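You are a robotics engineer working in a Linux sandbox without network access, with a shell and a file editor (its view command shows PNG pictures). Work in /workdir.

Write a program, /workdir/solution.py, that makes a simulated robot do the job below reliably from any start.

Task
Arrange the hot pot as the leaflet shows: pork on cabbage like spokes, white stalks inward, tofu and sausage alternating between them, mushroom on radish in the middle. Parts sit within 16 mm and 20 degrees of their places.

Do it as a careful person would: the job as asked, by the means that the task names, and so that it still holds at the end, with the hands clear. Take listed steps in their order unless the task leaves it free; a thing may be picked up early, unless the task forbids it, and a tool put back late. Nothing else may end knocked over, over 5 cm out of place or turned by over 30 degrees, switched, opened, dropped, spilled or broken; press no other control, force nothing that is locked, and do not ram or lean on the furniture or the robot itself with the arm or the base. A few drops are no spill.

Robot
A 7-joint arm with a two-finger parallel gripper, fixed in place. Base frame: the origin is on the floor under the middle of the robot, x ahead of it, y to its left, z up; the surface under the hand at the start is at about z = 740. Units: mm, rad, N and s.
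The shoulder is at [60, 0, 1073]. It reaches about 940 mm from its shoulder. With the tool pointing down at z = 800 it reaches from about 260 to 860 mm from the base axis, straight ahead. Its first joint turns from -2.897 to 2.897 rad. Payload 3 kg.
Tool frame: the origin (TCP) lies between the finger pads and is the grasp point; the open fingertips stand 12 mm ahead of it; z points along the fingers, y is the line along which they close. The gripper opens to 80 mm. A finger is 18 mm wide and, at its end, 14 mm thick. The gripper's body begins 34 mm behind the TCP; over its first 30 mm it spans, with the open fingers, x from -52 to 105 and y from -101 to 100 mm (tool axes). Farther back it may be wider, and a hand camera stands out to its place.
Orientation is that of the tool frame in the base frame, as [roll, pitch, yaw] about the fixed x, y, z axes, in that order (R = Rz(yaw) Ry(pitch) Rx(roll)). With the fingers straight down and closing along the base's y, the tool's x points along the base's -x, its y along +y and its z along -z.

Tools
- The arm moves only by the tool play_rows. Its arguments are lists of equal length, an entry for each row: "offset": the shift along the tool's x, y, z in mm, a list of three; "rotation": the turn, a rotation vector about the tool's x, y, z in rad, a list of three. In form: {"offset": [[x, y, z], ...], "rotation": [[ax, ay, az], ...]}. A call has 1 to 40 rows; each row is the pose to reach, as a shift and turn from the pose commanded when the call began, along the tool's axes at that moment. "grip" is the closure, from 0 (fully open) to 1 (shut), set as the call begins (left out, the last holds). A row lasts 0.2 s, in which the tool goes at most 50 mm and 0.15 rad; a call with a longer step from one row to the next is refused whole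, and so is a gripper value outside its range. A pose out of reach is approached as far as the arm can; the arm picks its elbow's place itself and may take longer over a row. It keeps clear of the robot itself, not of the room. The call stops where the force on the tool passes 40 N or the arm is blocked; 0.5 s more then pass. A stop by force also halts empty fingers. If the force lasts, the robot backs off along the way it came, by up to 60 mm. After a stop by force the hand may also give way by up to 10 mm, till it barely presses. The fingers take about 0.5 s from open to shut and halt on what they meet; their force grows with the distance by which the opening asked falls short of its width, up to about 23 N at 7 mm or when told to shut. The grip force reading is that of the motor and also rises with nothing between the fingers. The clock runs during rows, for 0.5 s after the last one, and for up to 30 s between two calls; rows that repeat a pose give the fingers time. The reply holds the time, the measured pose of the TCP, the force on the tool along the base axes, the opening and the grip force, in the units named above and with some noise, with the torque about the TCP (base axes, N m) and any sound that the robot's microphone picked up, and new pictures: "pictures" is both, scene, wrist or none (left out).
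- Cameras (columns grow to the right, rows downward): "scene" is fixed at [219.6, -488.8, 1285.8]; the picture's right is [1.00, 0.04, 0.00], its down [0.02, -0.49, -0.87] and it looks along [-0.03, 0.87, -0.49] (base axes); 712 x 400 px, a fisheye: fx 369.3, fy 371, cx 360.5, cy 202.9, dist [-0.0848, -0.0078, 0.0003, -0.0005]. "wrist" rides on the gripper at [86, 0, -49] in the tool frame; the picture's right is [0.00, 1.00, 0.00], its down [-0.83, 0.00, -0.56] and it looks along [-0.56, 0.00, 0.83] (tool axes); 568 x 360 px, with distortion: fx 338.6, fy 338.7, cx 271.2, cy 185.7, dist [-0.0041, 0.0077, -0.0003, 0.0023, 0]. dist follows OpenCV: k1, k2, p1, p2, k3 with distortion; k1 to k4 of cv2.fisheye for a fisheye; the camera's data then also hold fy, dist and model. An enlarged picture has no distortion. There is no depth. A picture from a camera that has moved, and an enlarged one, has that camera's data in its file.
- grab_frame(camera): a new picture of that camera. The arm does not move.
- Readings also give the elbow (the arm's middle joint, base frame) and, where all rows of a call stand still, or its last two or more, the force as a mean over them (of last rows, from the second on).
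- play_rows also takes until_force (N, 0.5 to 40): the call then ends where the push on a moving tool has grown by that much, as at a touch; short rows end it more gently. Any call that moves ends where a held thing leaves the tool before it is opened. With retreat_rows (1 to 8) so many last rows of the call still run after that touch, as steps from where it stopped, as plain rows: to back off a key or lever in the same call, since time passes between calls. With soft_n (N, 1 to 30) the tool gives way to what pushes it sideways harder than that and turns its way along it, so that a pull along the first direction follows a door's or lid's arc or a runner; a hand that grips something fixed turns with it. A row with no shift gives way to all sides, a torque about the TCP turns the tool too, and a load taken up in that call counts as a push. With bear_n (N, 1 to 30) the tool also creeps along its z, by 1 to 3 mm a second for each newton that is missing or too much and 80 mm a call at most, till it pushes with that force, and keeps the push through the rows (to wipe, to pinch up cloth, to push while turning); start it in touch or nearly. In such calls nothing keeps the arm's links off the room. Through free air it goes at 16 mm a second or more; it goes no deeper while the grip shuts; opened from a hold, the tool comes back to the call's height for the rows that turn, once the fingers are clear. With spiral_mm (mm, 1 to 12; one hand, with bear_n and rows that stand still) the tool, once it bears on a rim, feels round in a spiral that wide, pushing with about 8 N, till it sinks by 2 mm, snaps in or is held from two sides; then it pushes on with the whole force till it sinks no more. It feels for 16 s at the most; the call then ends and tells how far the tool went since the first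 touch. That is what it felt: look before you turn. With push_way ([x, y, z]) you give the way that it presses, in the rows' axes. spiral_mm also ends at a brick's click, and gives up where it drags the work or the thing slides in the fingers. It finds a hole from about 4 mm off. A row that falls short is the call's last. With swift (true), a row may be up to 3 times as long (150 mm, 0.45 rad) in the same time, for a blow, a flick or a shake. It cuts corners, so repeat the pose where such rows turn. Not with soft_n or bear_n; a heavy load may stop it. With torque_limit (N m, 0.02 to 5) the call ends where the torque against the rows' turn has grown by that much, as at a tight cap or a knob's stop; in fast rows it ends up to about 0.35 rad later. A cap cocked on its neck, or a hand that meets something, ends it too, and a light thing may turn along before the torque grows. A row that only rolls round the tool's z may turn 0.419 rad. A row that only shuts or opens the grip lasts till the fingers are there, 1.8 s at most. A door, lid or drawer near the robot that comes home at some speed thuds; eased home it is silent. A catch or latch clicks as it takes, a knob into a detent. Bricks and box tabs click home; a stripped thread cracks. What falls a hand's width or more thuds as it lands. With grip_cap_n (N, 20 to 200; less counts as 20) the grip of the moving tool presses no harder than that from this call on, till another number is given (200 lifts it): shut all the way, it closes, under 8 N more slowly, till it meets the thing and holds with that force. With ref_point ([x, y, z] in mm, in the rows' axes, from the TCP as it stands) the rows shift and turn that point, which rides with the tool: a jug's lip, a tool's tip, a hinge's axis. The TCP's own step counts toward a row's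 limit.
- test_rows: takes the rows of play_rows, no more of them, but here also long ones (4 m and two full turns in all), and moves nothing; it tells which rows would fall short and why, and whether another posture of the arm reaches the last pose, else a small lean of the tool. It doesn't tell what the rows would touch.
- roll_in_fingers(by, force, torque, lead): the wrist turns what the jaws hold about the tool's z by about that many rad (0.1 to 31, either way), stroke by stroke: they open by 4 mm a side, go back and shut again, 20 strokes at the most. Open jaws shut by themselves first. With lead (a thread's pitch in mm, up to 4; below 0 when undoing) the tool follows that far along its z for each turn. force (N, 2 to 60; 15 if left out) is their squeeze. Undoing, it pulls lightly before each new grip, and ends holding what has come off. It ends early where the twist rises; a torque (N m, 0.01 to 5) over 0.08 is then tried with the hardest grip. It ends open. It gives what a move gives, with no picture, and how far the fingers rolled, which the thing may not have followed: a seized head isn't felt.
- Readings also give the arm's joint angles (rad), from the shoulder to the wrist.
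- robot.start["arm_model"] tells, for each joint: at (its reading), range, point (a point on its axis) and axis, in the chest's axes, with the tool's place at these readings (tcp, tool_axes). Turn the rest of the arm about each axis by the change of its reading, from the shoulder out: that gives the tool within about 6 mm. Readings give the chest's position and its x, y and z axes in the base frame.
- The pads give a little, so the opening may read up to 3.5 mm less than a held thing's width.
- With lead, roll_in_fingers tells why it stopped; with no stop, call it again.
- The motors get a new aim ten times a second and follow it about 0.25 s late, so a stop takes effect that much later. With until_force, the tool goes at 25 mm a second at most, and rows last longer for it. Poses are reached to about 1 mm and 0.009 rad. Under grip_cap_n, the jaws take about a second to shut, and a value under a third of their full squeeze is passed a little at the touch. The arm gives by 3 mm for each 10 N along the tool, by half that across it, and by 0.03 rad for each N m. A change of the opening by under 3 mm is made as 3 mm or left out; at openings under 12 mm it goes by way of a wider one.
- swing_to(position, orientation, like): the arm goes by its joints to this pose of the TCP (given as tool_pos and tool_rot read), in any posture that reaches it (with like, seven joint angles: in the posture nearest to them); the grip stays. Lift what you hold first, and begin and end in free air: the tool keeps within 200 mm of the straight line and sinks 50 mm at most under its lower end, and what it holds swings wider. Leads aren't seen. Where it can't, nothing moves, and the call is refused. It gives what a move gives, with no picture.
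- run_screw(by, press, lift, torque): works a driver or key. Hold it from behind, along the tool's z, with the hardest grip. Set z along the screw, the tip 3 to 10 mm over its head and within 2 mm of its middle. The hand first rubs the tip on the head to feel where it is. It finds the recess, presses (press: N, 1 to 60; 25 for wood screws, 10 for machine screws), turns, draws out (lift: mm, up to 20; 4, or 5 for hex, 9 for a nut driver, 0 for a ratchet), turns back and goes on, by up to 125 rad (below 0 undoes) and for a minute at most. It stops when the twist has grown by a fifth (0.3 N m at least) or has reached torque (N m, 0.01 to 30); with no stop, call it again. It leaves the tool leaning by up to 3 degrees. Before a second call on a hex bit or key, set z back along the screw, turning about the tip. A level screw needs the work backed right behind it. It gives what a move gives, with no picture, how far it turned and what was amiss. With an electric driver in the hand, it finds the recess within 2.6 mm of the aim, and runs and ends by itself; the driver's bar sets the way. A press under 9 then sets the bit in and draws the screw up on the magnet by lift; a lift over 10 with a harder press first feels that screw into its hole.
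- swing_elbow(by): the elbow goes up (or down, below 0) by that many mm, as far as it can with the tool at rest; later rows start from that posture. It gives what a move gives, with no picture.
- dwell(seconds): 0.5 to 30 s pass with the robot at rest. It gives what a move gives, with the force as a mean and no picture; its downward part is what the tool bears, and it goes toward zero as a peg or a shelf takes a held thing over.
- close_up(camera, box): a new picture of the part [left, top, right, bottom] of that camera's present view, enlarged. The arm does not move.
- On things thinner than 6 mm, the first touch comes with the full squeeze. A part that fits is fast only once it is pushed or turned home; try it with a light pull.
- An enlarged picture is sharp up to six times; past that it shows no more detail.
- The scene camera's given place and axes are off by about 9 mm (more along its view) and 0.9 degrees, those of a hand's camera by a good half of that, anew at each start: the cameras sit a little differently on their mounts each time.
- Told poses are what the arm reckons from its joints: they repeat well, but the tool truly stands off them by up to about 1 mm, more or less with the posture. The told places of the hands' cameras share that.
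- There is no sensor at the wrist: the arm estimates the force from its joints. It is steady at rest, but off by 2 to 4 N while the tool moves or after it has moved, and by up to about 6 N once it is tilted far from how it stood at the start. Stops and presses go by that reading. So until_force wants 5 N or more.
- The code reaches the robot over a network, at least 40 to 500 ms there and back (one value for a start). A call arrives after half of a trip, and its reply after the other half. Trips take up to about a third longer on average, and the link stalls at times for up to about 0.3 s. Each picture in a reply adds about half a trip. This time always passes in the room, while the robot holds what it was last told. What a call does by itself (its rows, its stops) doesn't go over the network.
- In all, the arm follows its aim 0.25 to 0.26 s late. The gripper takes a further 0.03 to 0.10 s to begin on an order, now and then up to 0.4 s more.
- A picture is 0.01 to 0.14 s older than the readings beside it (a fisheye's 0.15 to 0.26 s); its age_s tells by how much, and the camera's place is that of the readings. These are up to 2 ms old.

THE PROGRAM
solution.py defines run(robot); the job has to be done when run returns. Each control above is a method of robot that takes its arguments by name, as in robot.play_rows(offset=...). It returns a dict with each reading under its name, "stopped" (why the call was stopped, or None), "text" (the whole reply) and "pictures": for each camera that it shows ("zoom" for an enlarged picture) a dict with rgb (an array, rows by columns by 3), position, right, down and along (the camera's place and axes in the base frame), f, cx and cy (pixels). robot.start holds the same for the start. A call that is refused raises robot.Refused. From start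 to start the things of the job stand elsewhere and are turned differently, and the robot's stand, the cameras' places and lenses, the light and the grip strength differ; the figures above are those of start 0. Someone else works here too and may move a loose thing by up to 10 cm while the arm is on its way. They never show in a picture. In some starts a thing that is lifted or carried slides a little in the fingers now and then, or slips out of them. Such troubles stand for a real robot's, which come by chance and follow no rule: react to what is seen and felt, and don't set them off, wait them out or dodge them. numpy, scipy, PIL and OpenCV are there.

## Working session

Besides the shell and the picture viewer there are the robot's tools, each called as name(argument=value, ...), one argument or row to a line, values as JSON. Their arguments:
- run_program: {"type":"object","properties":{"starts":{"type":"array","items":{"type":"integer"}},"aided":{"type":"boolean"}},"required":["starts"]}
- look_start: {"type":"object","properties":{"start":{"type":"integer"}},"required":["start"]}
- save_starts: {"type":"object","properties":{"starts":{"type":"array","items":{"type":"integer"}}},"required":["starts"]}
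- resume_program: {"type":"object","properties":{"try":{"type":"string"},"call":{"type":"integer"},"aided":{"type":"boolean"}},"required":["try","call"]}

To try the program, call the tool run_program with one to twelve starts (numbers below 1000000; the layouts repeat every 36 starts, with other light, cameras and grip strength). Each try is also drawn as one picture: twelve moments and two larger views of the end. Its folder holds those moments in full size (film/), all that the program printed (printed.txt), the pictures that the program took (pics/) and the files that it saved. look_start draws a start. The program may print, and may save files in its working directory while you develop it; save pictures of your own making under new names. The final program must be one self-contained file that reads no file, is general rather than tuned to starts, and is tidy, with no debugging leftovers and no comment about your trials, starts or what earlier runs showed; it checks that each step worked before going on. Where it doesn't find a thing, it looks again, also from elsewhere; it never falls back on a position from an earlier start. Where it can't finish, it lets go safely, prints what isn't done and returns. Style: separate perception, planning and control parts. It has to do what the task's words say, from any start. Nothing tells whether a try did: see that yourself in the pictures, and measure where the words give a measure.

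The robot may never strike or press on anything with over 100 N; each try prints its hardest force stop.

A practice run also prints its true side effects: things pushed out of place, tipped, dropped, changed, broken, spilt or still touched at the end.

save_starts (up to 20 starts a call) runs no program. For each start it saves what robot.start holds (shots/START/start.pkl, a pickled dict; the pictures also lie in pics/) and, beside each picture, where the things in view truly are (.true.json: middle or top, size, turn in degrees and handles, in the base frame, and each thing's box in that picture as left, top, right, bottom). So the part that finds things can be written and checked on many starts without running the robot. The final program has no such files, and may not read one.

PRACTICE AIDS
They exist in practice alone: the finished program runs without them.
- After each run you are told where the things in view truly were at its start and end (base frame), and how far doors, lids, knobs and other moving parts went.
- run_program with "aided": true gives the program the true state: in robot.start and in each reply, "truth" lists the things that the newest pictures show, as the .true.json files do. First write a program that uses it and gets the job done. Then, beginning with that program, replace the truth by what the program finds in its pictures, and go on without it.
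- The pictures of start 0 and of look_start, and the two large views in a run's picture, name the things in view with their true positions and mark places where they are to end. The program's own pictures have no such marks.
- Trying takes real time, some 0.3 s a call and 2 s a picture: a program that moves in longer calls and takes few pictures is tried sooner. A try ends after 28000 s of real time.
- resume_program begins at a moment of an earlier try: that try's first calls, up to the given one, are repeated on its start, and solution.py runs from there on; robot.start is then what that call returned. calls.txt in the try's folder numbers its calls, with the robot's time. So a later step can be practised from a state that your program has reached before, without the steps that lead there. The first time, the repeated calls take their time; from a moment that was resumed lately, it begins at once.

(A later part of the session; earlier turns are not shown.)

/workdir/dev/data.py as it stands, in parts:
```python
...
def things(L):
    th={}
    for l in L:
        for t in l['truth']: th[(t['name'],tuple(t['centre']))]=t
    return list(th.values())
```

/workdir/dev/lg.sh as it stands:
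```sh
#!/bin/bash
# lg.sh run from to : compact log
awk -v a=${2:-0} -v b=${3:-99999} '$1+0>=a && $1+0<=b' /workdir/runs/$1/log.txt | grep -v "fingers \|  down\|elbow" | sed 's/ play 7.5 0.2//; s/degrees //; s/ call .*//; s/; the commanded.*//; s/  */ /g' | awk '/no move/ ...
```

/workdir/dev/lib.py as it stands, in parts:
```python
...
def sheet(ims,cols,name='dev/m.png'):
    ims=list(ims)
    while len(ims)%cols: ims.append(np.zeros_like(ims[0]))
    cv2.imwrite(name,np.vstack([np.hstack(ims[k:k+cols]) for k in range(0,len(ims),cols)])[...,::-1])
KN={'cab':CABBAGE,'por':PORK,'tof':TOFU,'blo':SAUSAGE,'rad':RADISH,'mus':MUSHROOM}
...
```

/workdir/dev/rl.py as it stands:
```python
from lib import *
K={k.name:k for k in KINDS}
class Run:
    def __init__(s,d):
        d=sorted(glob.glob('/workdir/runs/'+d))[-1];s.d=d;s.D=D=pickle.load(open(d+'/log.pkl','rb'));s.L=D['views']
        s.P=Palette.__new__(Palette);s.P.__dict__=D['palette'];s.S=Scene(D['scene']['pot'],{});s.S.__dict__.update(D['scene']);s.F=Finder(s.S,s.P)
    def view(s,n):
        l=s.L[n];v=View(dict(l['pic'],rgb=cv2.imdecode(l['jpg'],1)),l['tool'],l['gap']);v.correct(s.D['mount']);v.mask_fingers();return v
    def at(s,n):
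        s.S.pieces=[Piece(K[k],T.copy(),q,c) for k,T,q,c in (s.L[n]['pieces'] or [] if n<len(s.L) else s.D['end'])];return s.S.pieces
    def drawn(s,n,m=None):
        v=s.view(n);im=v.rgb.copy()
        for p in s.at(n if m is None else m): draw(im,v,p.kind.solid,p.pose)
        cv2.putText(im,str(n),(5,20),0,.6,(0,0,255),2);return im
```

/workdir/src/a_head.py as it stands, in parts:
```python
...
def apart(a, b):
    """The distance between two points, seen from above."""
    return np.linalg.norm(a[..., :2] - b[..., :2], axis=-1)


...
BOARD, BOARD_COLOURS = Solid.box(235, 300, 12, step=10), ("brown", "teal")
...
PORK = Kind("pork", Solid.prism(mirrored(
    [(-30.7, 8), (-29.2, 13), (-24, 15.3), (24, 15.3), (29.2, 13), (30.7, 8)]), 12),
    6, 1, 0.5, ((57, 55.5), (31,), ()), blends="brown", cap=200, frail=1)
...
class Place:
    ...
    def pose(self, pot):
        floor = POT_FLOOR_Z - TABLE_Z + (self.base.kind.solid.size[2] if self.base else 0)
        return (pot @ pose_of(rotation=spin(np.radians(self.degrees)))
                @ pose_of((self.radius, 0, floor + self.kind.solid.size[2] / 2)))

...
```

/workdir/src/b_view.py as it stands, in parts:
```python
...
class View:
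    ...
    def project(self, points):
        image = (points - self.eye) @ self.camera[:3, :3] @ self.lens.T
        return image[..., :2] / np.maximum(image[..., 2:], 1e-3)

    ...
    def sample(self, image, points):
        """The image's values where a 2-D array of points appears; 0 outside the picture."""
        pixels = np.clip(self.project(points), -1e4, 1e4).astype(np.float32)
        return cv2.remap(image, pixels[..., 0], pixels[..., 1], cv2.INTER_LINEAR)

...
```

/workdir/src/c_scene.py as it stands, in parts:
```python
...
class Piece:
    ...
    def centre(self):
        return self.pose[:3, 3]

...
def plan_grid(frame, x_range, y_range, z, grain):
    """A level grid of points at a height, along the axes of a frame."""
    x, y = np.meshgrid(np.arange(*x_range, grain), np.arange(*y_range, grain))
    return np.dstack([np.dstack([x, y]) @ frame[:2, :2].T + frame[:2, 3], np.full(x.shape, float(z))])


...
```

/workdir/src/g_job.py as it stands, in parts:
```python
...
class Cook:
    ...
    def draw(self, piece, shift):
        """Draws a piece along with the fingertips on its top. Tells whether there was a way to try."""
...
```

run_program(
  starts=[113,114,116,120,121,122,125,127,128,129,88,145],
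  aided=true,
)

```text
start 113: the program ran to its end; ended at 1133 s after 651 calls; force stops 0; side effects: none; picture: runs/036_start113/film.png
truly, at the start (base frame, mm): shallow pot middle [357.0, 430.0, 765.0], turned -43.0 degrees; cabbage stack middle [-50.0, 639.0, 760.0], turned -139.0 degrees; pork slice middle [443.0, 127.0, 758.0], turned -130.0 degrees; tofu cube middle [564.0, 284.0, 764.0], turned -42.0 degrees; cabbage stack middle [20.0, 597.0, 760.0], turned 37.0 degrees; pork slice middle [501.0, 116.0, 758.0], turned 46.0 degrees; tofu cube middle [518.0, 251.0, 764.0], turned 19.0 degrees; cabbage stack middle [70.0, 530.0, 760.0], turned 112.0 degrees; pork slice middle [553.0, 64.0, 758.0], turned 41.0 degrees; tofu cube middle [750.0, 171.0, 757.0], turned -147.0 degrees; cabbage stack middle [34.0, 749.0, 760.0], turned -126.0 degrees; pork slice middle [566.0, 177.0, 758.0], turned 92.0 degrees; blood sausage slice middle [721.0, 346.0, 750.0], turned -34.0 degrees; cabbage stack middle [140.0, 666.0, 760.0], turned -131.0 degrees; pork slice middle [629.0, 52.0, 746.0], turned -141.0 degrees; blood sausage slice middle [660.0, 383.0, 750.0], turned 81.0 degrees
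truly, at the end (base frame, mm): shallow pot middle [357.0, 430.0, 765.0], turned -43.0 degrees; cabbage stack middle [275.0, 404.0, 754.0], turned -163.0 degrees; pork slice middle [296.0, 487.0, 768.0], turned 136.0 degrees; tofu cube middle [289.0, 356.0, 758.0], turned 47.0 degrees; cabbage stack middle [440.0, 454.0, 754.0], turned 17.0 degrees; pork slice middle [277.0, 405.0, 768.0], turned -165.0 degrees; tofu cube middle [328.0, 525.0, 758.0], turned 17.0 degrees; cabbage stack middle [295.0, 488.0, 754.0], turned 136.0 degrees; pork slice middle [338.0, 347.0, 768.0], turned -105.0 degrees; tofu cube middle [453.0, 405.0, 758.0], turned 167.0 degrees; cabbage stack middle [377.0, 513.0, 754.0], turned 76.0 degrees; pork slice middle [376.0, 512.0, 768.0], turned 75.0 degrees; blood sausage slice middle [425.0, 502.0, 756.0], turned 73.0 degrees; cabbage stack middle [337.0, 345.0, 754.0], turned -103.0 degrees; pork slice middle [419.0, 373.0, 768.0], turned -45.0 degrees; blood sausage slice middle [260.0, 451.0, 756.0], turned 176.0 degrees
The hot pot is arranged.

start 114: the program ran to its end; ended at 1247 s after 702 calls; force stops 0; side effects: none; picture: runs/036_start114/film.png
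truly, at the start (base frame, mm): shallow pot middle [451.0, -242.0, 765.0], turned -90.0 degrees; cabbage stack middle [326.0, 214.0, 760.0], turned -108.0 degrees; pork slice middle [306.0, -505.0, 758.0], turned -82.0 degrees; tofu cube middle [366.0, -704.0, 759.0], turned -136.0 degrees; cabbage stack middle [337.0, 117.0, 760.0], turned 2.0 degrees; pork slice middle [358.0, -625.0, 758.0], turned -101.0 degrees; tofu cube middle [499.0, -572.0, 764.0], turned -88.0 degrees; cabbage stack middle [337.0, 27.0, 760.0], turned 101.0 degrees; pork slice middle [286.0, -635.0, 757.0], turned -173.0 degrees; tofu cube middle [499.0, -720.0, 756.0], turned -176.0 degrees; cabbage stack middle [439.0, 202.0, 760.0], turned 8.0 degrees; pork slice middle [390.0, -511.0, 758.0], turned -145.0 degrees; blood sausage slice middle [586.0, -665.0, 762.0], turned 61.0 degrees; cabbage stack middle [447.0, 128.0, 760.0], turned 5.0 degrees; pork slice middle [430.0, -572.0, 758.0], turned 2.0 degrees; blood sausage slice middle [580.0, -538.0, 762.0], turned 173.0 degrees
truly, at the end (base frame, mm): shallow pot middle [451.0, -242.0, 765.0], turned -90.0 degrees; cabbage stack middle [451.0, -157.0, 754.0], turned 91.0 degrees; pork slice middle [378.0, -200.0, 768.0], turned 150.0 degrees; tofu cube middle [345.0, -240.0, 758.0], turned -90.0 degrees; cabbage stack middle [377.0, -200.0, 754.0], turned 151.0 degrees; pork slice middle [378.0, -283.0, 768.0], turned -151.0 degrees; tofu cube middle [500.0, -156.0, 758.0], turned -120.0 degrees; cabbage stack middle [452.0, -328.0, 754.0], turned -89.0 degrees; pork slice middle [452.0, -327.0, 768.0], turned -90.0 degrees; tofu cube middle [502.0, -328.0, 758.0], turned 30.0 degrees; cabbage stack middle [525.0, -199.0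, 754.0], turned 30.0 degrees; pork slice middle [524.0, -198.0, 768.0], turned 29.0 degrees; blood sausage slice middle [396.0, -338.0, 756.0], turned -163.0 degrees; cabbage stack middle [525.0, -285.0, 754.0], turned -29.0 degrees; pork slice middle [524.0, -284.0, 768.0], turned -31.0 degrees; blood sausage slice middle [550.0, -242.0, 756.0], turned -36.0 degrees
Trying again: the hand ended 25 mm short (None).
The hot pot is arranged.

start 116: the program ran to its end; ended at 1430 s after 729 calls; force stops 0; side effects: none; picture: runs/036_start116/film.png
truly, at the start (base frame, mm): shallow pot middle [435.0, -143.0, 765.0], turned -89.0 degrees; cabbage stack middle [279.0, 322.0, 759.0], turned 169.0 degrees; pork slice middle [294.0, -388.0, 758.0], turned 22.0 degrees; tofu cube middle [494.0, -391.0, 764.0], turned -87.0 degrees; cabbage stack middle [288.0, 230.0, 760.0], turned -14.0 degrees; pork slice middle [301.0, -472.0, 758.0], turned -163.0 degrees; tofu cube middle [487.0, -492.0, 764.0], turned 94.0 degrees; cabbage stack middle [317.0, 121.0, 760.0], turned 102.0 degrees; pork slice middle [316.0, -594.0, 754.0], turned -18.0 degrees; tofu cube middle [509.0, -598.0, 759.0], turned -133.0 degrees; cabbage stack middle [417.0, 283.0, 760.0], turned 57.0 degrees; pork slice middle [425.0, -390.0, 758.0], turned 0.0 degrees; blood sausage slice middle [629.0, -464.0, 750.0], turned 83.0 degrees; cabbage stack middle [445.0, 199.0, 760.0], turned -2.0 degrees; pork slice middle [425.0, -464.0, 758.0], turned 2.0 degrees; blood sausage slice middle [594.0, -571.0, 758.0], turned 80.0 degrees
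truly, at the end (base frame, mm): shallow pot middle [435.0, -143.0, 765.0], turned -89.0 degrees; cabbage stack middle [434.0, -56.0, 754.0], turned 90.0 degrees; pork slice middle [508.0, -100.0, 768.0], turned 28.0 degrees; tofu cube middle [484.0, -55.0, 758.0], turned -119.0 degrees; cabbage stack middle [361.0, -100.0, 754.0], turned 151.0 degrees; pork slice middle [508.0, -186.0, 768.0], turned -31.0 degrees; tofu cube middle [335.0, -142.0, 758.0], turned 1.0 degrees; cabbage stack middle [361.0, -186.0, 754.0], turned -149.0 degrees; pork slice middle [435.0, -227.0, 768.0], turned -89.0 degrees; tofu cube middle [483.0, -229.0, 758.0], turned -152.0 degrees; cabbage stack middle [509.0, -100.0, 754.0], turned 31.0 degrees; pork slice middle [434.0, -58.0, 768.0], turned 89.0 degrees; blood sausage slice middle [534.0, -142.0, 756.0], turned -159.0 degrees; cabbage stack middle [510.0, -185.0, 754.0], turned -29.0 degrees; pork slice middle [362.0, -100.0, 768.0], turned 148.0 degrees; blood sausage slice middle [379.0, -238.0, 756.0], turned 169.0 degrees
Trying again: the pork has slid too far in the fingers.
The hot pot is arranged.

start 120: the program ran to its end; ended at 1306 s after 668 calls; force stops 0; side effects: none; picture: runs/036_start120/film.png
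truly, at the start (base frame, mm): shallow pot middle [497.0, 215.0, 765.0], turned -47.0 degrees; cabbage stack middle [117.0, 458.0, 760.0], turned 136.0 degrees; pork slice middle [627.0, -52.0, 758.0], turned -62.0 degrees; tofu cube middle [705.0, 71.0, 764.0], turned -42.0 degrees; cabbage stack middle [59.0, 405.0, 756.0], turned -24.0 degrees; pork slice middle [608.0, -140.0, 755.0], turned 71.0 degrees; tofu cube middle [839.0, -90.0, 759.0], turned 3.0 degrees; cabbage stack middle [250.0, 310.0, 760.0], turned -153.0 degrees; pork slice middle [694.0, -191.0, 758.0], turned -154.0 degrees; tofu cube middle [810.0, -33.0, 764.0], turned -47.0 degrees; cabbage stack middle [175.0, 496.0, 760.0], turned -54.0 degrees; pork slice middle [656.0, 23.0, 758.0], turned 46.0 degrees; blood sausage slice middle [885.0, 117.0, 750.0], turned -115.0 degrees; cabbage stack middle [260.0, 455.0, 760.0], turned 44.0 degrees; pork slice middle [742.0, -1.0, 758.0], turned -172.0 degrees; blood sausage slice middle [801.0, 63.0, 762.0], turned -46.0 degrees
truly, at the end (base frame, mm): shallow pot middle [497.0, 215.0, 765.0], turned -47.0 degrees; cabbage stack middle [411.0, 195.0, 754.0], turned -167.0 degrees; pork slice middle [522.0, 297.0, 768.0], turned 72.0 degrees; tofu cube middle [474.0, 313.0, 758.0], turned -76.0 degrees; cabbage stack middle [439.0, 278.0, 754.0], turned 136.0 degrees; pork slice middle [554.0, 156.0, 768.0], turned -47.0 degrees; tofu cube middle [603.0, 185.0, 758.0], turned 164.0 degrees; cabbage stack middle [473.0, 132.0, 754.0], turned -107.0 degrees; pork slice middle [474.0, 135.0, 768.0], turned -107.0 degrees; tofu cube middle [424.0, 148.0, 758.0], turned -136.0 degrees; cabbage stack middle [521.0, 299.0, 754.0], turned 74.0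 degrees; pork slice middle [439.0, 276.0, 768.0], turned 133.0 degrees; blood sausage slice middle [521.0, 119.0, 756.0], turned 90.0 degrees; cabbage stack middle [581.0, 236.0, 754.0], turned 14.0 degrees; pork slice middle [415.0, 196.0, 768.0], turned -168.0 degrees; blood sausage slice middle [569.0, 284.0, 756.0], turned 22.0 degrees
Trying again: the fingers closed on no cabbage.
Trying again: the cabbage has slipped out.
The hot pot is arranged.

start 121: the program ran to its end; ended at 1391 s after 669 calls; force stops 0; side effects: none; picture: runs/036_start121/film.png
truly, at the start (base frame, mm): shallow pot middle [525.0, 254.0, 765.0], turned -45.0 degrees; cabbage stack middle [90.0, 463.0, 758.0], turned 150.0 degrees; pork slice middle [585.0, -15.0, 758.0], turned -85.0 degrees; tofu cube middle [895.0, -24.0, 760.0], turned -102.0 degrees; cabbage stack middle [181.0, 407.0, 760.0], turned 152.0 degrees; pork slice middle [677.0, -61.0, 758.0], turned 46.0 degrees; tofu cube middle [723.0, 76.0, 764.0], turned -3.0 degrees; cabbage stack middle [235.0, 308.0, 758.0], turned 87.0 degrees; pork slice middle [730.0, -113.0, 758.0], turned 41.0 degrees; tofu cube middle [794.0, -138.0, 758.0], turned 163.0 degrees; cabbage stack middle [194.0, 562.0, 759.0], turned -56.0 degrees; pork slice middle [675.0, 29.0, 758.0], turned -45.0 degrees; blood sausage slice middle [817.0, 178.0, 757.0], turned -154.0 degrees; cabbage stack middle [296.0, 491.0, 760.0], turned 44.0 degrees; pork slice middle [765.0, 14.0, 758.0], turned 136.0 degrees; blood sausage slice middle [875.0, 52.0, 762.0], turned -52.0 degrees
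truly, at the end (base frame, mm): shallow pot middle [525.0, 254.0, 765.0], turned -45.0 degrees; cabbage stack middle [547.0, 337.0, 754.0], turned 75.0 degrees; pork slice middle [466.0, 313.0, 768.0], turned 135.0 degrees; tofu cube middle [449.0, 180.0, 758.0], turned 135.0 degrees; cabbage stack middle [609.0, 276.0, 754.0], turned 16.0 degrees; pork slice middle [445.0, 232.0, 768.0], turned -166.0 degrees; tofu cube middle [498.0, 350.0, 758.0], turned -75.0 degrees; cabbage stack middle [445.0, 231.0, 754.0], turned -164.0 degrees; pork slice middle [504.0, 172.0, 768.0], turned -105.0 degrees; tofu cube middle [627.0, 225.0, 758.0], turned -15.0 degrees; cabbage stack middle [465.0, 313.0, 754.0], turned 136.0 degrees; pork slice middle [547.0, 336.0, 768.0], turned 74.0 degrees; blood sausage slice middle [556.0, 148.0, 756.0], turned -95.0 degrees; cabbage stack middle [504.0, 171.0, 754.0], turned -105.0 degrees; pork slice middle [587.0, 195.0, 768.0], turned -46.0 degrees; blood sausage slice middle [596.0, 324.0, 756.0], turned 78.0 degrees
Trying again: the fingers closed on no sausage.
The hot pot is arranged.

start 122: the program ran to its end; ended at 1072 s after 582 calls; force stops 0; side effects: none; picture: runs/036_start122/film.png
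truly, at the start (base frame, mm): shallow pot middle [454.0, 250.0, 765.0], turned -48.0 degrees; cabbage stack middle [74.0, 520.0, 760.0], turned -97.0 degrees; pork slice middle [554.0, -8.0, 758.0], turned 43.0 degrees; tofu cube middle [670.0, 107.0, 764.0], turned -42.0 degrees; cabbage stack middle [135.0, 448.0, 760.0], turned 38.0 degrees; pork slice middle [607.0, -61.0, 758.0], turned 46.0 degrees; tofu cube middle [722.0, 54.0, 764.0], turned -43.0 degrees; cabbage stack middle [185.0, 393.0, 760.0], turned 39.0 degrees; pork slice middle [659.0, -113.0, 758.0], turned 41.0 degrees; tofu cube middle [693.0, -161.0, 759.0], turned 165.0 degrees; cabbage stack middle [167.0, 577.0, 760.0], turned 44.0 degrees; pork slice middle [631.0, 47.0, 758.0], turned 78.0 degrees; blood sausage slice middle [832.0, 10.0, 762.0], turned -84.0 degrees; cabbage stack middle [217.0, 522.0, 760.0], turned 41.0 degrees; pork slice middle [695.0, -28.0, 758.0], turned 33.0 degrees; cabbage stack middle [288.0, 482.0, 760.0], turned 135.0 degrees
truly, at the end (base frame, mm): shallow pot middle [454.0, 250.0, 765.0], turned -48.0 degrees; cabbage stack middle [397.0, 313.0, 754.0], turned 132.0 degrees; pork slice middle [480.0, 331.0, 768.0], turned 70.0 degrees; tofu cube middle [432.0, 347.0, 758.0], turned -78.0 degrees; cabbage stack middle [370.0, 231.0, 754.0], turned -168.0 degrees; pork slice middle [372.0, 232.0, 768.0], turned -169.0 degrees; tofu cube middle [381.0, 183.0, 758.0], turned 132.0 degrees; cabbage stack middle [428.0, 169.0, 754.0], turned -107.0 degrees; pork slice middle [429.0, 170.0, 768.0], turned -109.0 degrees; tofu cube middle [550.0, 220.0, 758.0], turned 162.0 degrees; cabbage stack middle [480.0, 332.0, 754.0], turned 72.0 degrees; pork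 slice middle [397.0, 312.0, 768.0], turned 131.0 degrees; blood sausage slice middle [528.0, 316.0, 756.0], turned 4.0 degrees; cabbage stack middle [538.0, 269.0, 754.0], turned 12.0 degrees; pork slice middle [537.0, 269.0, 768.0], turned 10.0 degrees; blood sausage slice middle [474.0, 153.0, 756.0], turned 147.0 degrees
The hot pot is arranged.

start 125: the program ran to its end; ended at 1137 s after 644 calls; force stops 0; side effects: none; picture: runs/036_start125/film.png
truly, at the start (base frame, mm): shallow pot middle [469.0, 282.0, 765.0], turned -47.0 degrees; cabbage stack middle [49.0, 483.0, 755.0], turned -55.0 degrees; pork slice middle [562.0, 1.0, 758.0], turned 120.0 degrees; tofu cube middle [721.0, 136.0, 764.0], turned -40.0 degrees; cabbage stack middle [161.0, 462.0, 760.0], turned -107.0 degrees; pork slice middle [647.0, -44.0, 758.0], turned 152.0 degrees; tofu cube middle [774.0, 85.0, 764.0], turned -41.0 degrees; cabbage stack middle [238.0, 412.0, 760.0], turned -100.0 degrees; pork slice middle [733.0, -117.0, 758.0], turned 140.0 degrees; tofu cube middle [859.0, 18.0, 764.0], turned 50.0 degrees; cabbage stack middle [208.0, 578.0, 760.0], turned 47.0 degrees; pork slice middle [650.0, 92.0, 758.0], turned -47.0 degrees; blood sausage slice middle [862.0, 159.0, 750.0], turned 57.0 degrees; cabbage stack middle [260.0, 526.0, 760.0], turned 44.0 degrees; pork slice middle [727.0, 35.0, 758.0], turned 48.0 degrees; blood sausage slice middle [881.0, 95.0, 762.0], turned -133.0 degrees
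truly, at the end (base frame, mm): shallow pot middle [469.0, 282.0, 765.0], turned -47.0 degrees; cabbage stack middle [412.0, 342.0, 754.0], turned 137.0 degrees; pork slice middle [493.0, 361.0, 768.0], turned 73.0 degrees; tofu cube middle [446.0, 378.0, 758.0], turned -166.0 degrees; cabbage stack middle [385.0, 260.0, 754.0], turned -167.0 degrees; pork slice middle [386.0, 261.0, 768.0], turned -169.0 degrees; tofu cube middle [396.0, 211.0, 758.0], turned 43.0 degrees; cabbage stack middle [443.0, 196.0, 754.0], turned -107.0 degrees; pork slice middle [527.0, 221.0, 768.0], turned -53.0 degrees; tofu cube middle [565.0, 251.0, 758.0], turned -18.0 degrees; cabbage stack middle [493.0, 362.0, 754.0], turned 75.0 degrees; pork slice middle [411.0, 342.0, 768.0], turned 129.0 degrees; blood sausage slice middle [540.0, 351.0, 756.0], turned -166.0 degrees; cabbage stack middle [553.0, 301.0, 754.0], turned 14.0 degrees; pork slice middle [551.0, 300.0, 768.0], turned 12.0 degrees; blood sausage slice middle [492.0, 184.0, 756.0], turned 75.0 degrees
Trying again: the radish has slipped out.
Trying again: the sausage has slipped out.
The hot pot is arranged.

start 127: the program ran to its end; ended at 1498 s after 689 calls; force stops 0; side effects: none; picture: runs/036_start127/film.png
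truly, at the start (base frame, mm): shallow pot middle [469.0, 348.0, 765.0], turned -47.0 degrees; cabbage stack middle [43.0, 499.0, 760.0], turned -151.0 degrees; pork slice middle [519.0, 44.0, 758.0], turned -118.0 degrees; tofu cube middle [648.0, 216.0, 764.0], turned 43.0 degrees; cabbage stack middle [141.0, 483.0, 760.0], turned 42.0 degrees; pork slice middle [590.0, -23.0, 758.0], turned 122.0 degrees; tofu cube middle [830.0, 48.0, 760.0], turned -101.0 degrees; cabbage stack middle [195.0, 432.0, 760.0], turned 43.0 degrees; pork slice middle [651.0, -92.0, 758.0], turned 112.0 degrees; tofu cube middle [774.0, 73.0, 764.0], turned -47.0 degrees; cabbage stack middle [141.0, 614.0, 760.0], turned 151.0 degrees; pork slice middle [628.0, 115.0, 758.0], turned -155.0 degrees; blood sausage slice middle [857.0, 214.0, 750.0], turned 147.0 degrees; cabbage stack middle [217.0, 562.0, 760.0], turned 46.0 degrees; pork slice middle [682.0, -11.0, 758.0], turned -92.0 degrees; blood sausage slice middle [829.0, 185.0, 756.0], turned -41.0 degrees
truly, at the end (base frame, mm): shallow pot middle [469.0, 348.0, 765.0], turned -47.0 degrees; cabbage stack middle [495.0, 431.0, 754.0], turned 73.0 degrees; pork slice middle [495.0, 430.0, 768.0], turned 71.0 degrees; tofu cube middle [448.0, 447.0, 758.0], turned 103.0 degrees; cabbage stack middle [553.0, 368.0, 754.0], turned 14.0 degrees; pork slice middle [388.0, 328.0, 768.0], turned -169.0 degrees; tofu cube middle [565.0, 320.0, 758.0], turned 163.0 degrees; cabbage stack middle [444.0, 267.0, 754.0], turned -106.0 degrees; pork slice middle [446.0, 268.0, 768.0], turned -107.0 degrees; tofu cube middle [397.0, 280.0, 758.0], turned 133.0 degrees; cabbage stack middle [386.0, 329.0, 754.0], turned -169.0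 degrees; pork slice middle [411.0, 409.0, 768.0], turned 131.0 degrees; blood sausage slice middle [543.0, 418.0, 756.0], turned 109.0 degrees; cabbage stack middle [411.0, 411.0, 754.0], turned 134.0 degrees; pork slice middle [551.0, 368.0, 768.0], turned 12.0 degrees; blood sausage slice middle [491.0, 252.0, 756.0], turned -102.0 degrees
Trying again: the cabbage has slipped out.
The hot pot is arranged.

start 128: the program ran to its end; ended at 1274 s after 741 calls; force stops 0; side effects: none; picture: runs/036_start128/film.png
truly, at the start (base frame, mm): shallow pot middle [459.0, 396.0, 765.0], turned -42.0 degrees; cabbage stack middle [64.0, 660.0, 759.0], turned 112.0 degrees; pork slice middle [509.0, 116.0, 758.0], turned -146.0 degrees; tofu cube middle [624.0, 80.0, 764.0], turned 48.0 degrees; cabbage stack middle [125.0, 492.0, 760.0], turned 62.0 degrees; pork slice middle [563.0, 49.0, 756.0], turned 38.0 degrees; tofu cube middle [749.0, 32.0, 758.0], turned 123.0 degrees; cabbage stack middle [220.0, 492.0, 760.0], turned 47.0 degrees; pork slice middle [662.0, 0.0, 758.0], turned 115.0 degrees; tofu cube middle [693.0, 235.0, 764.0], turned -165.0 degrees; cabbage stack middle [161.0, 688.0, 760.0], turned 47.0 degrees; pork slice middle [579.0, 175.0, 758.0], turned 64.0 degrees; blood sausage slice middle [753.0, 319.0, 750.0], turned -153.0 degrees; cabbage stack middle [214.0, 636.0, 760.0], turned 45.0 degrees; pork slice middle [682.0, 139.0, 758.0], turned 71.0 degrees; blood sausage slice middle [831.0, 308.0, 750.0], turned 73.0 degrees
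truly, at the end (base frame, mm): shallow pot middle [459.0, 396.0, 765.0], turned -42.0 degrees; cabbage stack middle [396.0, 455.0, 754.0], turned 138.0 degrees; pork slice middle [477.0, 479.0, 768.0], turned 76.0 degrees; tofu cube middle [392.0, 323.0, 758.0], turned 138.0 degrees; cabbage stack middle [378.0, 371.0, 754.0], turned -161.0 degrees; pork slice middle [521.0, 341.0, 768.0], turned -44.0 degrees; tofu cube middle [426.0, 497.0, 758.0], turned 107.0 degrees; cabbage stack middle [523.0, 339.0, 754.0], turned -42.0 degrees; pork slice middle [442.0, 314.0, 768.0], turned -103.0 degrees; tofu cube middle [565.0, 374.0, 758.0], turned -100.0 degrees; cabbage stack middle [478.0, 482.0, 754.0], turned 79.0 degrees; pork slice middle [397.0, 454.0, 768.0], turned 139.0 degrees; blood sausage slice middle [361.0, 418.0, 756.0], turned -115.0 degrees; cabbage stack middle [541.0, 425.0, 754.0], turned 19.0 degrees; pork slice middle [379.0, 371.0, 768.0], turned -164.0 degrees; blood sausage slice middle [525.0, 471.0, 756.0], turned 42.0 degrees
Trying again: the radish has slipped out.
Trying again: the cabbage has slipped out.
Trying again: the tofu has slipped out.
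Trying again: the tofu has slipped out.
The hot pot is arranged.

start 129: the program ran to its end; ended at 1251 s after 632 calls; force stops 0; side effects: none; picture: runs/036_start129/film.png
truly, at the start (base frame, mm): shallow pot middle [337.0, 413.0, 765.0], turned -46.0 degrees; cabbage stack middle [-21.0, 684.0, 760.0], turned 109.0 degrees; pork slice middle [409.0, 165.0, 758.0], turned -137.0 degrees; tofu cube middle [564.0, 298.0, 764.0], turned -114.0 degrees; cabbage stack middle [47.0, 612.0, 760.0], turned 39.0 degrees; pork slice middle [501.0, 116.0, 758.0], turned 46.0 degrees; tofu cube middle [548.0, 162.0, 764.0], turned -170.0 degrees; cabbage stack middle [94.0, 535.0, 760.0], turned 155.0 degrees; pork slice middle [519.0, 38.0, 758.0], turned -131.0 degrees; tofu cube middle [668.0, 179.0, 764.0], turned -47.0 degrees; cabbage stack middle [55.0, 744.0, 760.0], turned 77.0 degrees; pork slice middle [515.0, 235.0, 758.0], turned 46.0 degrees; blood sausage slice middle [747.0, 327.0, 750.0], turned -27.0 degrees; cabbage stack middle [128.0, 686.0, 760.0], turned 42.0 degrees; pork slice middle [752.0, 208.0, 758.0], turned -30.0 degrees; blood sausage slice middle [799.0, 264.0, 750.0], turned -58.0 degrees
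truly, at the end (base frame, mm): shallow pot middle [337.0, 413.0, 765.0], turned -46.0 degrees; cabbage stack middle [274.0, 479.0, 754.0], turned 133.0 degrees; pork slice middle [276.0, 474.0, 768.0], turned 133.0 degrees; tofu cube middle [312.0, 511.0, 758.0], turned 104.0 degrees; cabbage stack middle [253.0, 393.0, 754.0], turned -165.0 degrees; pork slice middle [394.0, 352.0, 768.0], turned -45.0 degrees; tofu cube middle [264.0, 345.0, 758.0], turned -46.0 degrees; cabbage stack middle [396.0, 351.0, 754.0], turned -44.0 degrees; pork slice middle [254.0, 392.0, 768.0], turned -166.0 degrees; tofu cube middle [432.0, 385.0, 758.0], turned 73.0 degrees; cabbage stack middle [361.0, 495.0, 754.0], turned 76.0 degrees; pork slice middle [361.0, 494.0, 768.0], turned 74.0 degrees; blood sausage slice middle [407.0, 482.0, 756.0], turned 38.0 degrees; cabbage stack middle [419.0, 434.0, 754.0], turned 15.0 degrees; pork slice middle [417.0, 435.0, 768.0], turned 12.0 degrees; blood sausage slice middle [361.0, 316.0, 756.0], turned -162.0 degrees
Trying again: the sausage has slipped out.
Trying again: the hand ended 7 mm short (stopped in row 8: the force on the tool changed by as much as was asked; the commanded pose now lies on the row's line, as far along as the tool got).
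The hot pot is arranged.

start 88: the program ran to its end; ended at 1237 s after 609 calls; force stops 0; side effects: none; picture: runs/036_start88/film.png
truly, at the start (base frame, mm): shallow pot middle [451.0, -242.0, 765.0], turned -90.0 degrees; cabbage stack middle [287.0, 218.0, 760.0], turned 53.0 degrees; pork slice middle [437.0, -576.0, 758.0], turned -7.0 degrees; tofu cube middle [462.0, -460.0, 764.0], turned 108.0 degrees; cabbage stack middle [330.0, 108.0, 760.0], turned -8.0 degrees; pork slice middle [295.0, -532.0, 758.0], turned 55.0 degrees; tofu cube middle [281.0, -704.0, 752.0], turned -30.0 degrees; cabbage stack middle [275.0, 21.0, 760.0], turned -20.0 degrees; pork slice middle [336.0, -646.0, 758.0], turned -4.0 degrees; tofu cube middle [362.0, -567.0, 764.0], turned -150.0 degrees; cabbage stack middle [579.0, 225.0, 757.0], turned -82.0 degrees; pork slice middle [419.0, -513.0, 758.0], turned 174.0 degrees; blood sausage slice middle [600.0, -467.0, 758.0], turned 50.0 degrees; cabbage stack middle [440.0, 100.0, 760.0], turned -5.0 degrees; pork slice middle [357.0, -707.0, 753.0], turned 164.0 degrees; blood sausage slice middle [615.0, -643.0, 750.0], turned -27.0 degrees
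truly, at the end (base frame, mm): shallow pot middle [451.0, -242.0, 765.0], turned -90.0 degrees; cabbage stack middle [524.0, -199.0, 754.0], turned 30.0 degrees; pork slice middle [524.0, -199.0, 768.0], turned 29.0 degrees; tofu cube middle [500.0, -156.0, 758.0], turned -30.0 degrees; cabbage stack middle [377.0, -201.0, 754.0], turned 150.0 degrees; pork slice middle [378.0, -200.0, 768.0], turned 149.0 degrees; tofu cube middle [500.0, -329.0, 758.0], turned 121.0 degrees; cabbage stack middle [376.0, -286.0, 754.0], turned -149.0 degrees; pork slice middle [377.0, -285.0, 768.0], turned -151.0 degrees; tofu cube middle [350.0, -243.0, 758.0], turned 90.0 degrees; cabbage stack middle [451.0, -157.0, 754.0], turned 90.0 degrees; pork slice middle [450.0, -159.0, 768.0], turned 88.0 degrees; blood sausage slice middle [552.0, -245.0, 756.0], turned 97.0 degrees; cabbage stack middle [525.0, -284.0, 754.0], turned -29.0 degrees; pork slice middle [452.0, -326.0, 768.0], turned -92.0 degrees; blood sausage slice middle [397.0, -335.0, 756.0], turned -102.0 degrees
The hot pot is arranged.

start 145: the program ran to its end; ended at 1514 s after 872 calls; force stops 0; side effects: none; picture: runs/036_start145/film.png
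truly, at the start (base frame, mm): shallow pot middle [421.0, 356.0, 765.0], turned -45.0 degrees; cabbage stack middle [32.0, 549.0, 758.0], turned 163.0 degrees; pork slice middle [493.0, 65.0, 758.0], turned 21.0 degrees; tofu cube middle [606.0, 214.0, 764.0], turned 9.0 degrees; cabbage stack middle [134.0, 537.0, 760.0], turned 43.0 degrees; pork slice middle [558.0, 5.0, 758.0], turned 87.0 degrees; tofu cube middle [681.0, 153.0, 764.0], turned -38.0 degrees; cabbage stack middle [134.0, 623.0, 760.0], turned 46.0 degrees; pork slice middle [628.0, -91.0, 754.0], turned 7.0 degrees; tofu cube middle [802.0, 90.0, 759.0], turned 64.0 degrees; cabbage stack middle [149.0, 743.0, 757.0], turned 173.0 degrees; pork slice middle [698.0, 91.0, 758.0], turned 42.0 degrees; blood sausage slice middle [806.0, 226.0, 750.0], turned 98.0 degrees; cabbage stack middle [243.0, 571.0, 760.0], turned 112.0 degrees; pork slice middle [637.0, 100.0, 758.0], turned 52.0 degrees; blood sausage slice middle [711.0, 265.0, 756.0], turned 136.0 degrees
truly, at the end (base frame, mm): shallow pot middle [421.0, 356.0, 765.0], turned -45.0 degrees; cabbage stack middle [444.0, 440.0, 754.0], turned 74.0 degrees; pork slice middle [362.0, 416.0, 768.0], turned 134.0 degrees; tofu cube middle [351.0, 285.0, 758.0], turned 45.0 degrees; cabbage stack middle [399.0, 274.0, 754.0], turned -105.0 degrees; pork slice middle [340.0, 335.0, 768.0], turned -167.0 degrees; tofu cube middle [397.0, 453.0, 758.0], turned 105.0 degrees; cabbage stack middle [504.0, 378.0, 754.0], turned 16.0 degrees; pork slice middle [397.0, 276.0, 768.0], turned -105.0 degrees; tofu cube middle [525.0, 328.0, 758.0], turned -106.0 degrees; cabbage stack middle [361.0, 417.0, 754.0], turned 135.0 degrees; pork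 slice middle [503.0, 378.0, 768.0], turned 13.0 degrees; blood sausage slice middle [326.0, 383.0, 756.0], turned -145.0 degrees; cabbage stack middle [481.0, 297.0, 754.0], turned -45.0 degrees; pork slice middle [443.0, 438.0, 768.0], turned 73.0 degrees; blood sausage slice middle [447.0, 260.0, 756.0], turned -39.0 degrees
Trying again: a piece of cabbage has moved.
Trying again: the pork has slipped out.
The hot pot is arranged.
```

```bash
cd /workdir; ls runs/036_start113; cat > dev/ends.py <<'EOF'
import sys,glob,cv2,numpy as np
ims=[]
for d in sorted(glob.glob('runs/'+sys.argv[1])):
    im=cv2.imread(d+'/film.png')[600:1000,644:1280];im=cv2.resize(im,None,fx=.66,fy=.66,interpolation=cv2.INTER_AREA)
    cv2.putText(im,d.split('start')[1],(5,25),0,.9,(0,0,255),2);ims.append(im)
while len(ims)%3: ims.append(0*ims[0])
cv2.imwrite('dev/m.png',np.vstack([np.hstack(ims[k:k+3]) for k in range(0,len(ims),3)]))
EOF
cat > dev/last.py <<'EOF'
# the program's own last picture of the pot in each run, rectified
from rl import *
ims=[]
for d in sorted(glob.glob('runs/'+sys.argv[1])):
    R=Run(d[5:]);v=R.view(len(R.L)-1);pts=plan_grid(R.S.pot,(-160,160),(-160,160),772,1.0)
    im=np.ascontiguousarray(v.sample(v.rgb,pts)[::-1]);cv2.putText(im,d.split('start')[1],(5,25),0,.8,(255,0,0),2);ims.append(im)
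    worst=[0,0]
    for l in R.L[-2:]:
      for t in l['truth']:
        k=KN.get(t['name'][:3])
        if k is None: continue
        t=things([l,l])
    print(d[9:],len(R.L))
sheet(ims,4)
EOF
sed -i '/worst=/,/t=things/d' dev/last.py; export OMP_NUM_THREADS=1 OPENBLAS_NUM_THREADS=1; python3 dev/last.py "036_*" | tr '\n' ' '; grep -B6 -A6 "25 mm short" runs/036_start114/log.txt | cut -c1-200; grep -c "DRAW True" runs/036_*/log.txt | tr '\n' ' '; grep -c SEARCH runs/036_*/log.txt | tr '\n' ' '; cat dev/data.py
```

```text
calls.txt
film
film.png
log.pkl
log.txt
pics
printed.txt
solution.py
start113 153 start114 157 start116 163 start120 154 start121 149 start122 133 start125 147 start127 156 start128 177 start129 142 start145 188 start88 133  726.5   look [89, 90] *tof(466,126,769 y-0 t91 q1.18)d0
 726.5 FILL tofu at 30 degrees try 2 call 403 cpu 121
 736.0   look [91, 92] *tof(466,126,769 y-0 t91 q1.15)d0
 736.0   move g [ 0.   6.2 11.4] op 47 lean 31/51 tw 0.5/2.0 to [ 503.  -337.1  762.4] r 422
 749.0   down [ 0.   0.4 -1.1] F [0.0, -0.1, 2.6] grip 47.6 0.1 q3 -0.2
 750.4   fingers 29.0 -> 31.1 7.6N
 760.5 SETBACK follow the hand ended 25 mm short (None)
 760.5   BRING BACK
 770.5   down [-0.5 -0.4  0.2] F [0.4, 0.0, 1.9] grip 31.1 8.0 q3 -0.3
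 771.5   fingers 37.7 -> 37.2 0.0N
 780.1   look [95, 96] *tof(467,125,768 y1 t93 q1.15)d1
 780.1 FILL tofu at 30 degrees try 3 call 434 cpu 131
 791.6   look [97, 98] *tof(467,125,768 y1 t94 q1.10)d0
runs/036_start113/log.txt:0 runs/036_start114/log.txt:0 runs/036_start116/log.txt:0 runs/036_start120/log.txt:0 runs/036_start121/log.txt:0 runs/036_start122/log.txt:0 runs/036_start125/log.txt:0 runs/036_start127/log.txt:0 runs/036_start128/log.txt:0 runs/036_start129/log.txt:0 runs/036_start145/log.txt:5 runs/036_start88/log.txt:0 runs/036_start113/log.txt:1 runs/036_start114/log.txt:0 runs/036_start116/log.txt:1 runs/036_start120/log.txt:0 runs/036_start121/log.txt:0 runs/036_start122/log.txt:0 runs/036_start125/log.txt:0 runs/036_start127/log.txt:0 runs/036_start128/log.txt:1 runs/036_start129/log.txt:0 runs/036_start145/log.txt:1 runs/036_start88/log.txt:0 import glob,pickle,re,numpy as np
def runs():
    out={}
    for d in sorted(glob.glob('/workdir/runs/009_*')+glob.glob('/workdir/runs/010_*')):
        try: out[int(re.search(r'start(\d+)',d).group(1))]=pickle.load(open(d+'/log.pkl','rb'))
        except Exception as e: print(d,e)
    return dict(sorted(out.items()))
def things(L):
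    th={}
    for l in L:
        for t in l['truth']: th[(t['name'],tuple(t['centre']))]=t
    return list(th.values())
```

View /workdir/dev/m.png

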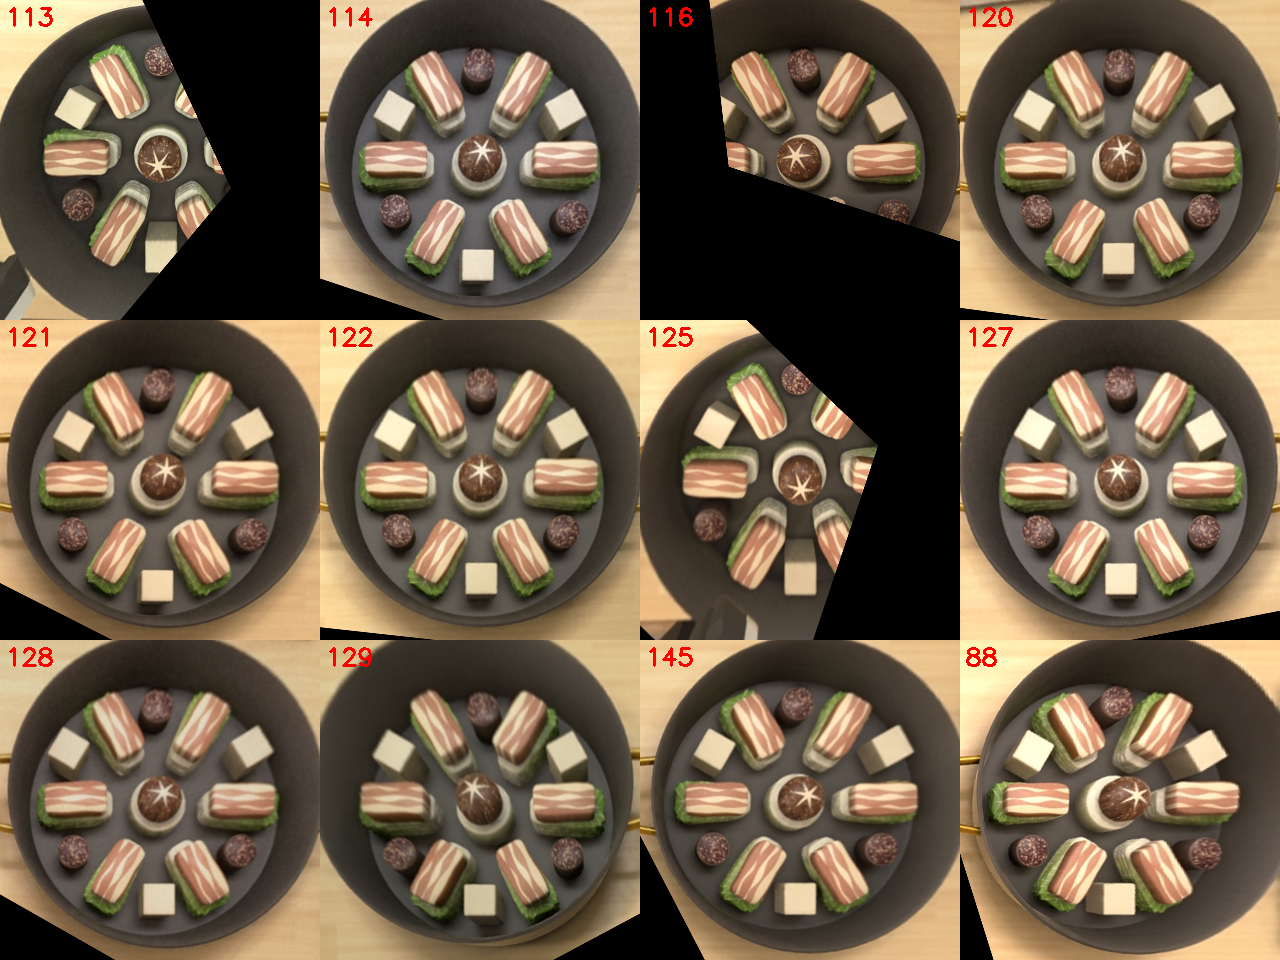

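```bash
cd /workdir && for r in 113 116 125; do W=200 dev/lg.sh 036_start$r | tail -7 | head -6; echo; done; W=130 dev/lg.sh 036_start145 900 | grep "DRAW\|drag\|SEARCH\|SETB\|\*por\| move\|IN HAND" | tail -42; W=130 dev/lg.sh 036_start114 660 900
```

```text
1072.7 look [143, 144] *por(629,53,746 y-139 t0 q0.71)d0
1072.7 move g [0. 4. 9.] op 77 lean 0/1 tw -1.7/-0.8 to [418.9 371.7 769.3] r 574
1106.3 look [147, 148] *por(419,373,768 y-45 t0 q0.86)d2
1116.5 look [149, 150] ~tof(328,529,766 y19 t47 q0.70)d9
1116.5 FILL tofu at 150 try 1
1128.6 look [151, 152] *tof(328,525,758 y-73 t0 q0.98)d9

1389.3 look [155, 156] *por(435,-226,768 y-88 t0 q0.86)d2
1400.3 look [157, 158] ~tof(487,-51,766 y150 t46 q0.80)d9 ~tof(485,-228,760 y28 t13 q0.86)d3
1400.3 FILL tofu at 150 try 1
1414.8 look [159, 160] *tof(484,-55,758 y61 t0 q0.85)d9
1414.8 FILL tofu at 30 try 1
1424.6 look [161, 162] *tof(484,-229,758 y-151 t0 q0.85)d3

1057.4 look [137, 138] *por(733,-116,758 y141 t0 q0.96)d1
1057.4 move g [0. 2. 9.] op 77 lean 0/1 tw 0.3/2.6 to [526.6 220.6 769.3] r 682
1102.4 look [141, 142] *por(526,222,768 y-51 t0 q0.86)d2
1114.6 look [143, 144] ~tof(444,382,766 y14 t45 q0.72)d9
1114.6 FILL tofu at 150 try 1
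1129.8 look [145, 146] *tof(445,379,758 y-75 t0 q0.92)d9

 915.4 look [115, 116] *por(362,417,768 y135 t0 q0.96)d1
 927.1 look [117, 118] *por(638,101,758 y52 t0 q0.92)d0
 927.1 move g [0. 0. 9.] op 77 lean 0/0 tw 1.5/1.2 to [443.7 438.3 769.2] r 586
 960.7 look [121, 122] *por(442,438,768 y74 t0 q0.84)d2
 973.9 look [123, 124] *por(559,7,758 y89 t0 q0.92)d1
 973.9 move g [0. 0. 9.] op 77 lean 0/0 tw -0.8/0.2 to [339.9 335.6 769. ] r 499
1006.4 look [127, 128] *por(340,336,768 y-165 t0 q0.96)d1 ~mus(422,356,775 y94 t9 q0.58)d1
1017.0 look [129, 130] *por(699,91,758 y43 t0 q0.92)d0 ~por(719,9,758 y-46 t23 q0.77)d2
1017.0 move g [0. 0. 9.] op 77 lean 0/0 tw 1.4/0.3 to [503.1 378.2 769.2] r 645
1048.5 look [133, 134] *por(503,379,768 y14 t0 q0.80)d2
1059.9 look [135, 136] *por(628,-91,755 y9 t36 q0.63)d9
1059.9 move g [0. 3.2 7.4] op 77 lean 7/22 tw 1.1/-1.7 to [398.4 276. 771. ] r 576
1096.6 look [139, 140] *por(397,277,768 y-103 t0 q0.92)d3
1107.5 look [141, 142] *por(719,10,760 y-44 t30 q0.77)d2
1121.6 look [143, 144] *por(718,10,758 y-45 t24 q0.77)d2
1143.3 drag [-13. -7.5 0. ] [-0. -0. 0.] [ 0.1 -0.5 -8.1] F [-1.1, -1.0, 0.8]
1144.7 DRAW True por(718,10,758 y-45 t24 q0.77) [-13. -7.5 0. ]
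1150.9 look [145, 146] *por(725,5,757 y-44 t26 q0.78)d8
1162.8 look [147, 148] *por(725,5,756 y-44 t19 q0.78)d2
1188.7 drag [ 0. 15. 0.] [ 0. 15. 0.] [ 0.7 13.8 -4.7] F [-0.3, -4.9, 4.9]
1190.2 DRAW True por(725,5,756 y-44 t19 q0.78) [ 0. 15. 0.]
1196.3 look [149, 150] *por(729,16,758 y-44 t28 q0.82)d6
1205.9 look [151, 152] *por(729,16,759 y-42 t29 q0.75)d1
1232.1 drag [25. 43.3 0. ] [0. 0. 0.] [-0.6 -0. -8.5] F [-1.2, 0.8, 2.3]
1233.6 DRAW True por(729,16,759 y-42 t29 q0.75) [25. 43.3 0. ]
1241.1 look [153, 154] *por(731,14,756 y-44 t21 q0.74)d4
1249.3 look [155, 156] *por(731,14,756 y-44 t19 q0.80)d0
1259.7 look [157, 158] *por(731,13,756 y-43 t20 q0.78)d0
1259.7 move g [-18.6 0. 9.4] op 46 lean 6/13 tw 1.6/0.9 to [480.4 297.4 770.3] r 661
1281.5 IN HAND 160 None 0.0
1282.6 SETBACK check_load the pork has slipped out
1288.9 SEARCH ['pork']
1460.7 look [179, 180] *por(723,37,758 y-51 t0 q0.83)d1
1460.7 move g [0. 0. 9.] op 77 lean 0/1 tw -0.2/-0.6 to [480.7 297.2 769.3] r 664
1491.8 look [184, 185] *por(480,298,768 y-44 t0 q0.85)d1
 663.5 look [83, 84] *tof(499,-720,756 y5 t90 q0.92)d0
   nomove x1
 667.9 FILL tofu at 30 try 1
 677.4 look [85, 86] *tof(500,-721,756 y5 t89 q0.89)d1
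   nomove x2
 677.4 move ASIDE g [ 0. 9.3 -5.2] op 47 lean 31/29 tw 1.9/0.5 to [465.5 125.9 768.7] r 839
 726.5 look [89, 90] *tof(466,126,769 y-0 t91 q1.18)d0
 726.5 FILL tofu at 30 try 2
 736.0 look [91, 92] *tof(466,126,769 y-0 t91 q1.15)d0
 736.0 move g [ 0. 6.2 11.4] op 47 lean 31/51 tw 0.5/2.0 to [ 503. -337.1 762.4] r 422
 760.5 SETBACK follow the hand ended 25 mm short (None)
 760.5 BRING BACK
 780.1 look [95, 96] *tof(467,125,768 y1 t93 q1.15)d1
 780.1 FILL tofu at 30 try 3
 791.6 look [97, 98] *tof(467,125,768 y1 t94 q1.10)d0
   nomove x1
 791.6 move ASIDE g [0. 6.2 3.9] op 47 lean 34/39 tw 0.5/-0.2 to [449.4 205.9 769.9] r 424
 828.6 look [101, 102] *tof(450,208,764 y-28 t0 q1.13)d6
 828.6 FILL tofu at 30 try 4
 836.9 look [103, 104] *tof(451,208,764 y150 t0 q1.10)d0
 836.9 move g [ 0. 0.3 10.5] op 47 lean 8/9 tw 1.3/0.4 to [ 501.3 -327.7 759.4] r 442
 878.9 look [107, 108] *tof(503,-328,758 y-151 t0 q0.93)d2
 878.9 FILL mushroom in the middle try 0
 892.5 look [109, 110] *mus(541,178,761 y-31 t0 q0.69)d0
 892.5 move g [0. 0. 5.8] op 60 lean 0/0 tw -1.7/-1.8 to [ 451.8 -242.2 774.2] r 513
```

```bash
cd /workdir && cat > dev/t.py <<'EOF'
from rl import *
R=Run('036_start145');ims=[]
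for n in (141,142,143,144,145,146,147,148,149,150,151,152,153,154,161,162):
    ps=R.at(n+(2 if n%2 else 1));v=R.view(n)
    c=[q for q in ps if q.kind is PORK and apart(q.centre,np.array([725,10]))<60]
    cen=np.array([725,10,757.]);cc=v.project(cen);h=80;k=300/2/h;o=cc-h
    im=cv2.warpAffine(v.rgb,np.array([[k,0,(.5-o[0])*k-.5],[0,k,(.5-o[1])*k-.5]]),(300,300),flags=cv2.INTER_CUBIC)
    for p in c: draw(im,v,p.kind.solid,p.pose,(255,0,0),k,o)
    draw(im,v,BOARD,R.S.boards[1],(0,0,255),k,o)
    cv2.putText(im,str(n),(5,20),0,.6,(0,0,255),2);ims.append(im)
    print(n,[(t['centre'],t['yaw'],t['tilt']) for t in R.L[n]['truth'] if 'pork' in t['name'] and apart(np.array(t['centre']),cen)<60],[(p.centre.round(),np.degrees(np.arcsin(p.pose[2,:2])).round()) for p in c])
sheet(ims,4)
EOF
export OMP_NUM_THREADS=1 OPENBLAS_NUM_THREADS=1; python3 dev/t.py
```

```text
141 [] [(array([719.,  10., 760.]), array([-25., -16.]))]
142 [] [(array([719.,  10., 760.]), array([-25., -16.]))]
143 [] [(array([718.,  10., 758.]), array([-24.,  -0.]))]
144 [] [(array([718.,  10., 758.]), array([-24.,  -0.]))]
145 [] [(array([725.,   5., 757.]), array([-19., -17.]))]
146 [] [(array([725.,   5., 757.]), array([-19., -17.]))]
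147 [] [(array([725.,  20., 756.]), array([-19.,  -4.]))]
148 [] [(array([725.,  20., 756.]), array([-19.,  -4.]))]
149 [] [(array([729.,  16., 758.]), array([-21., -17.]))]
150 [] [(array([729.,  16., 758.]), array([-21., -17.]))]
151 [] [(array([729.,  16., 759.]), array([-23., -16.]))]
152 [] [(array([729.,  16., 759.]), array([-23., -16.]))]
153 [] [(array([731.,  14., 756.]), array([-20.,  -5.]))]
154 [] [(array([731.,  14., 756.]), array([-20.,  -5.]))]
161 [] []
162 [] []
```

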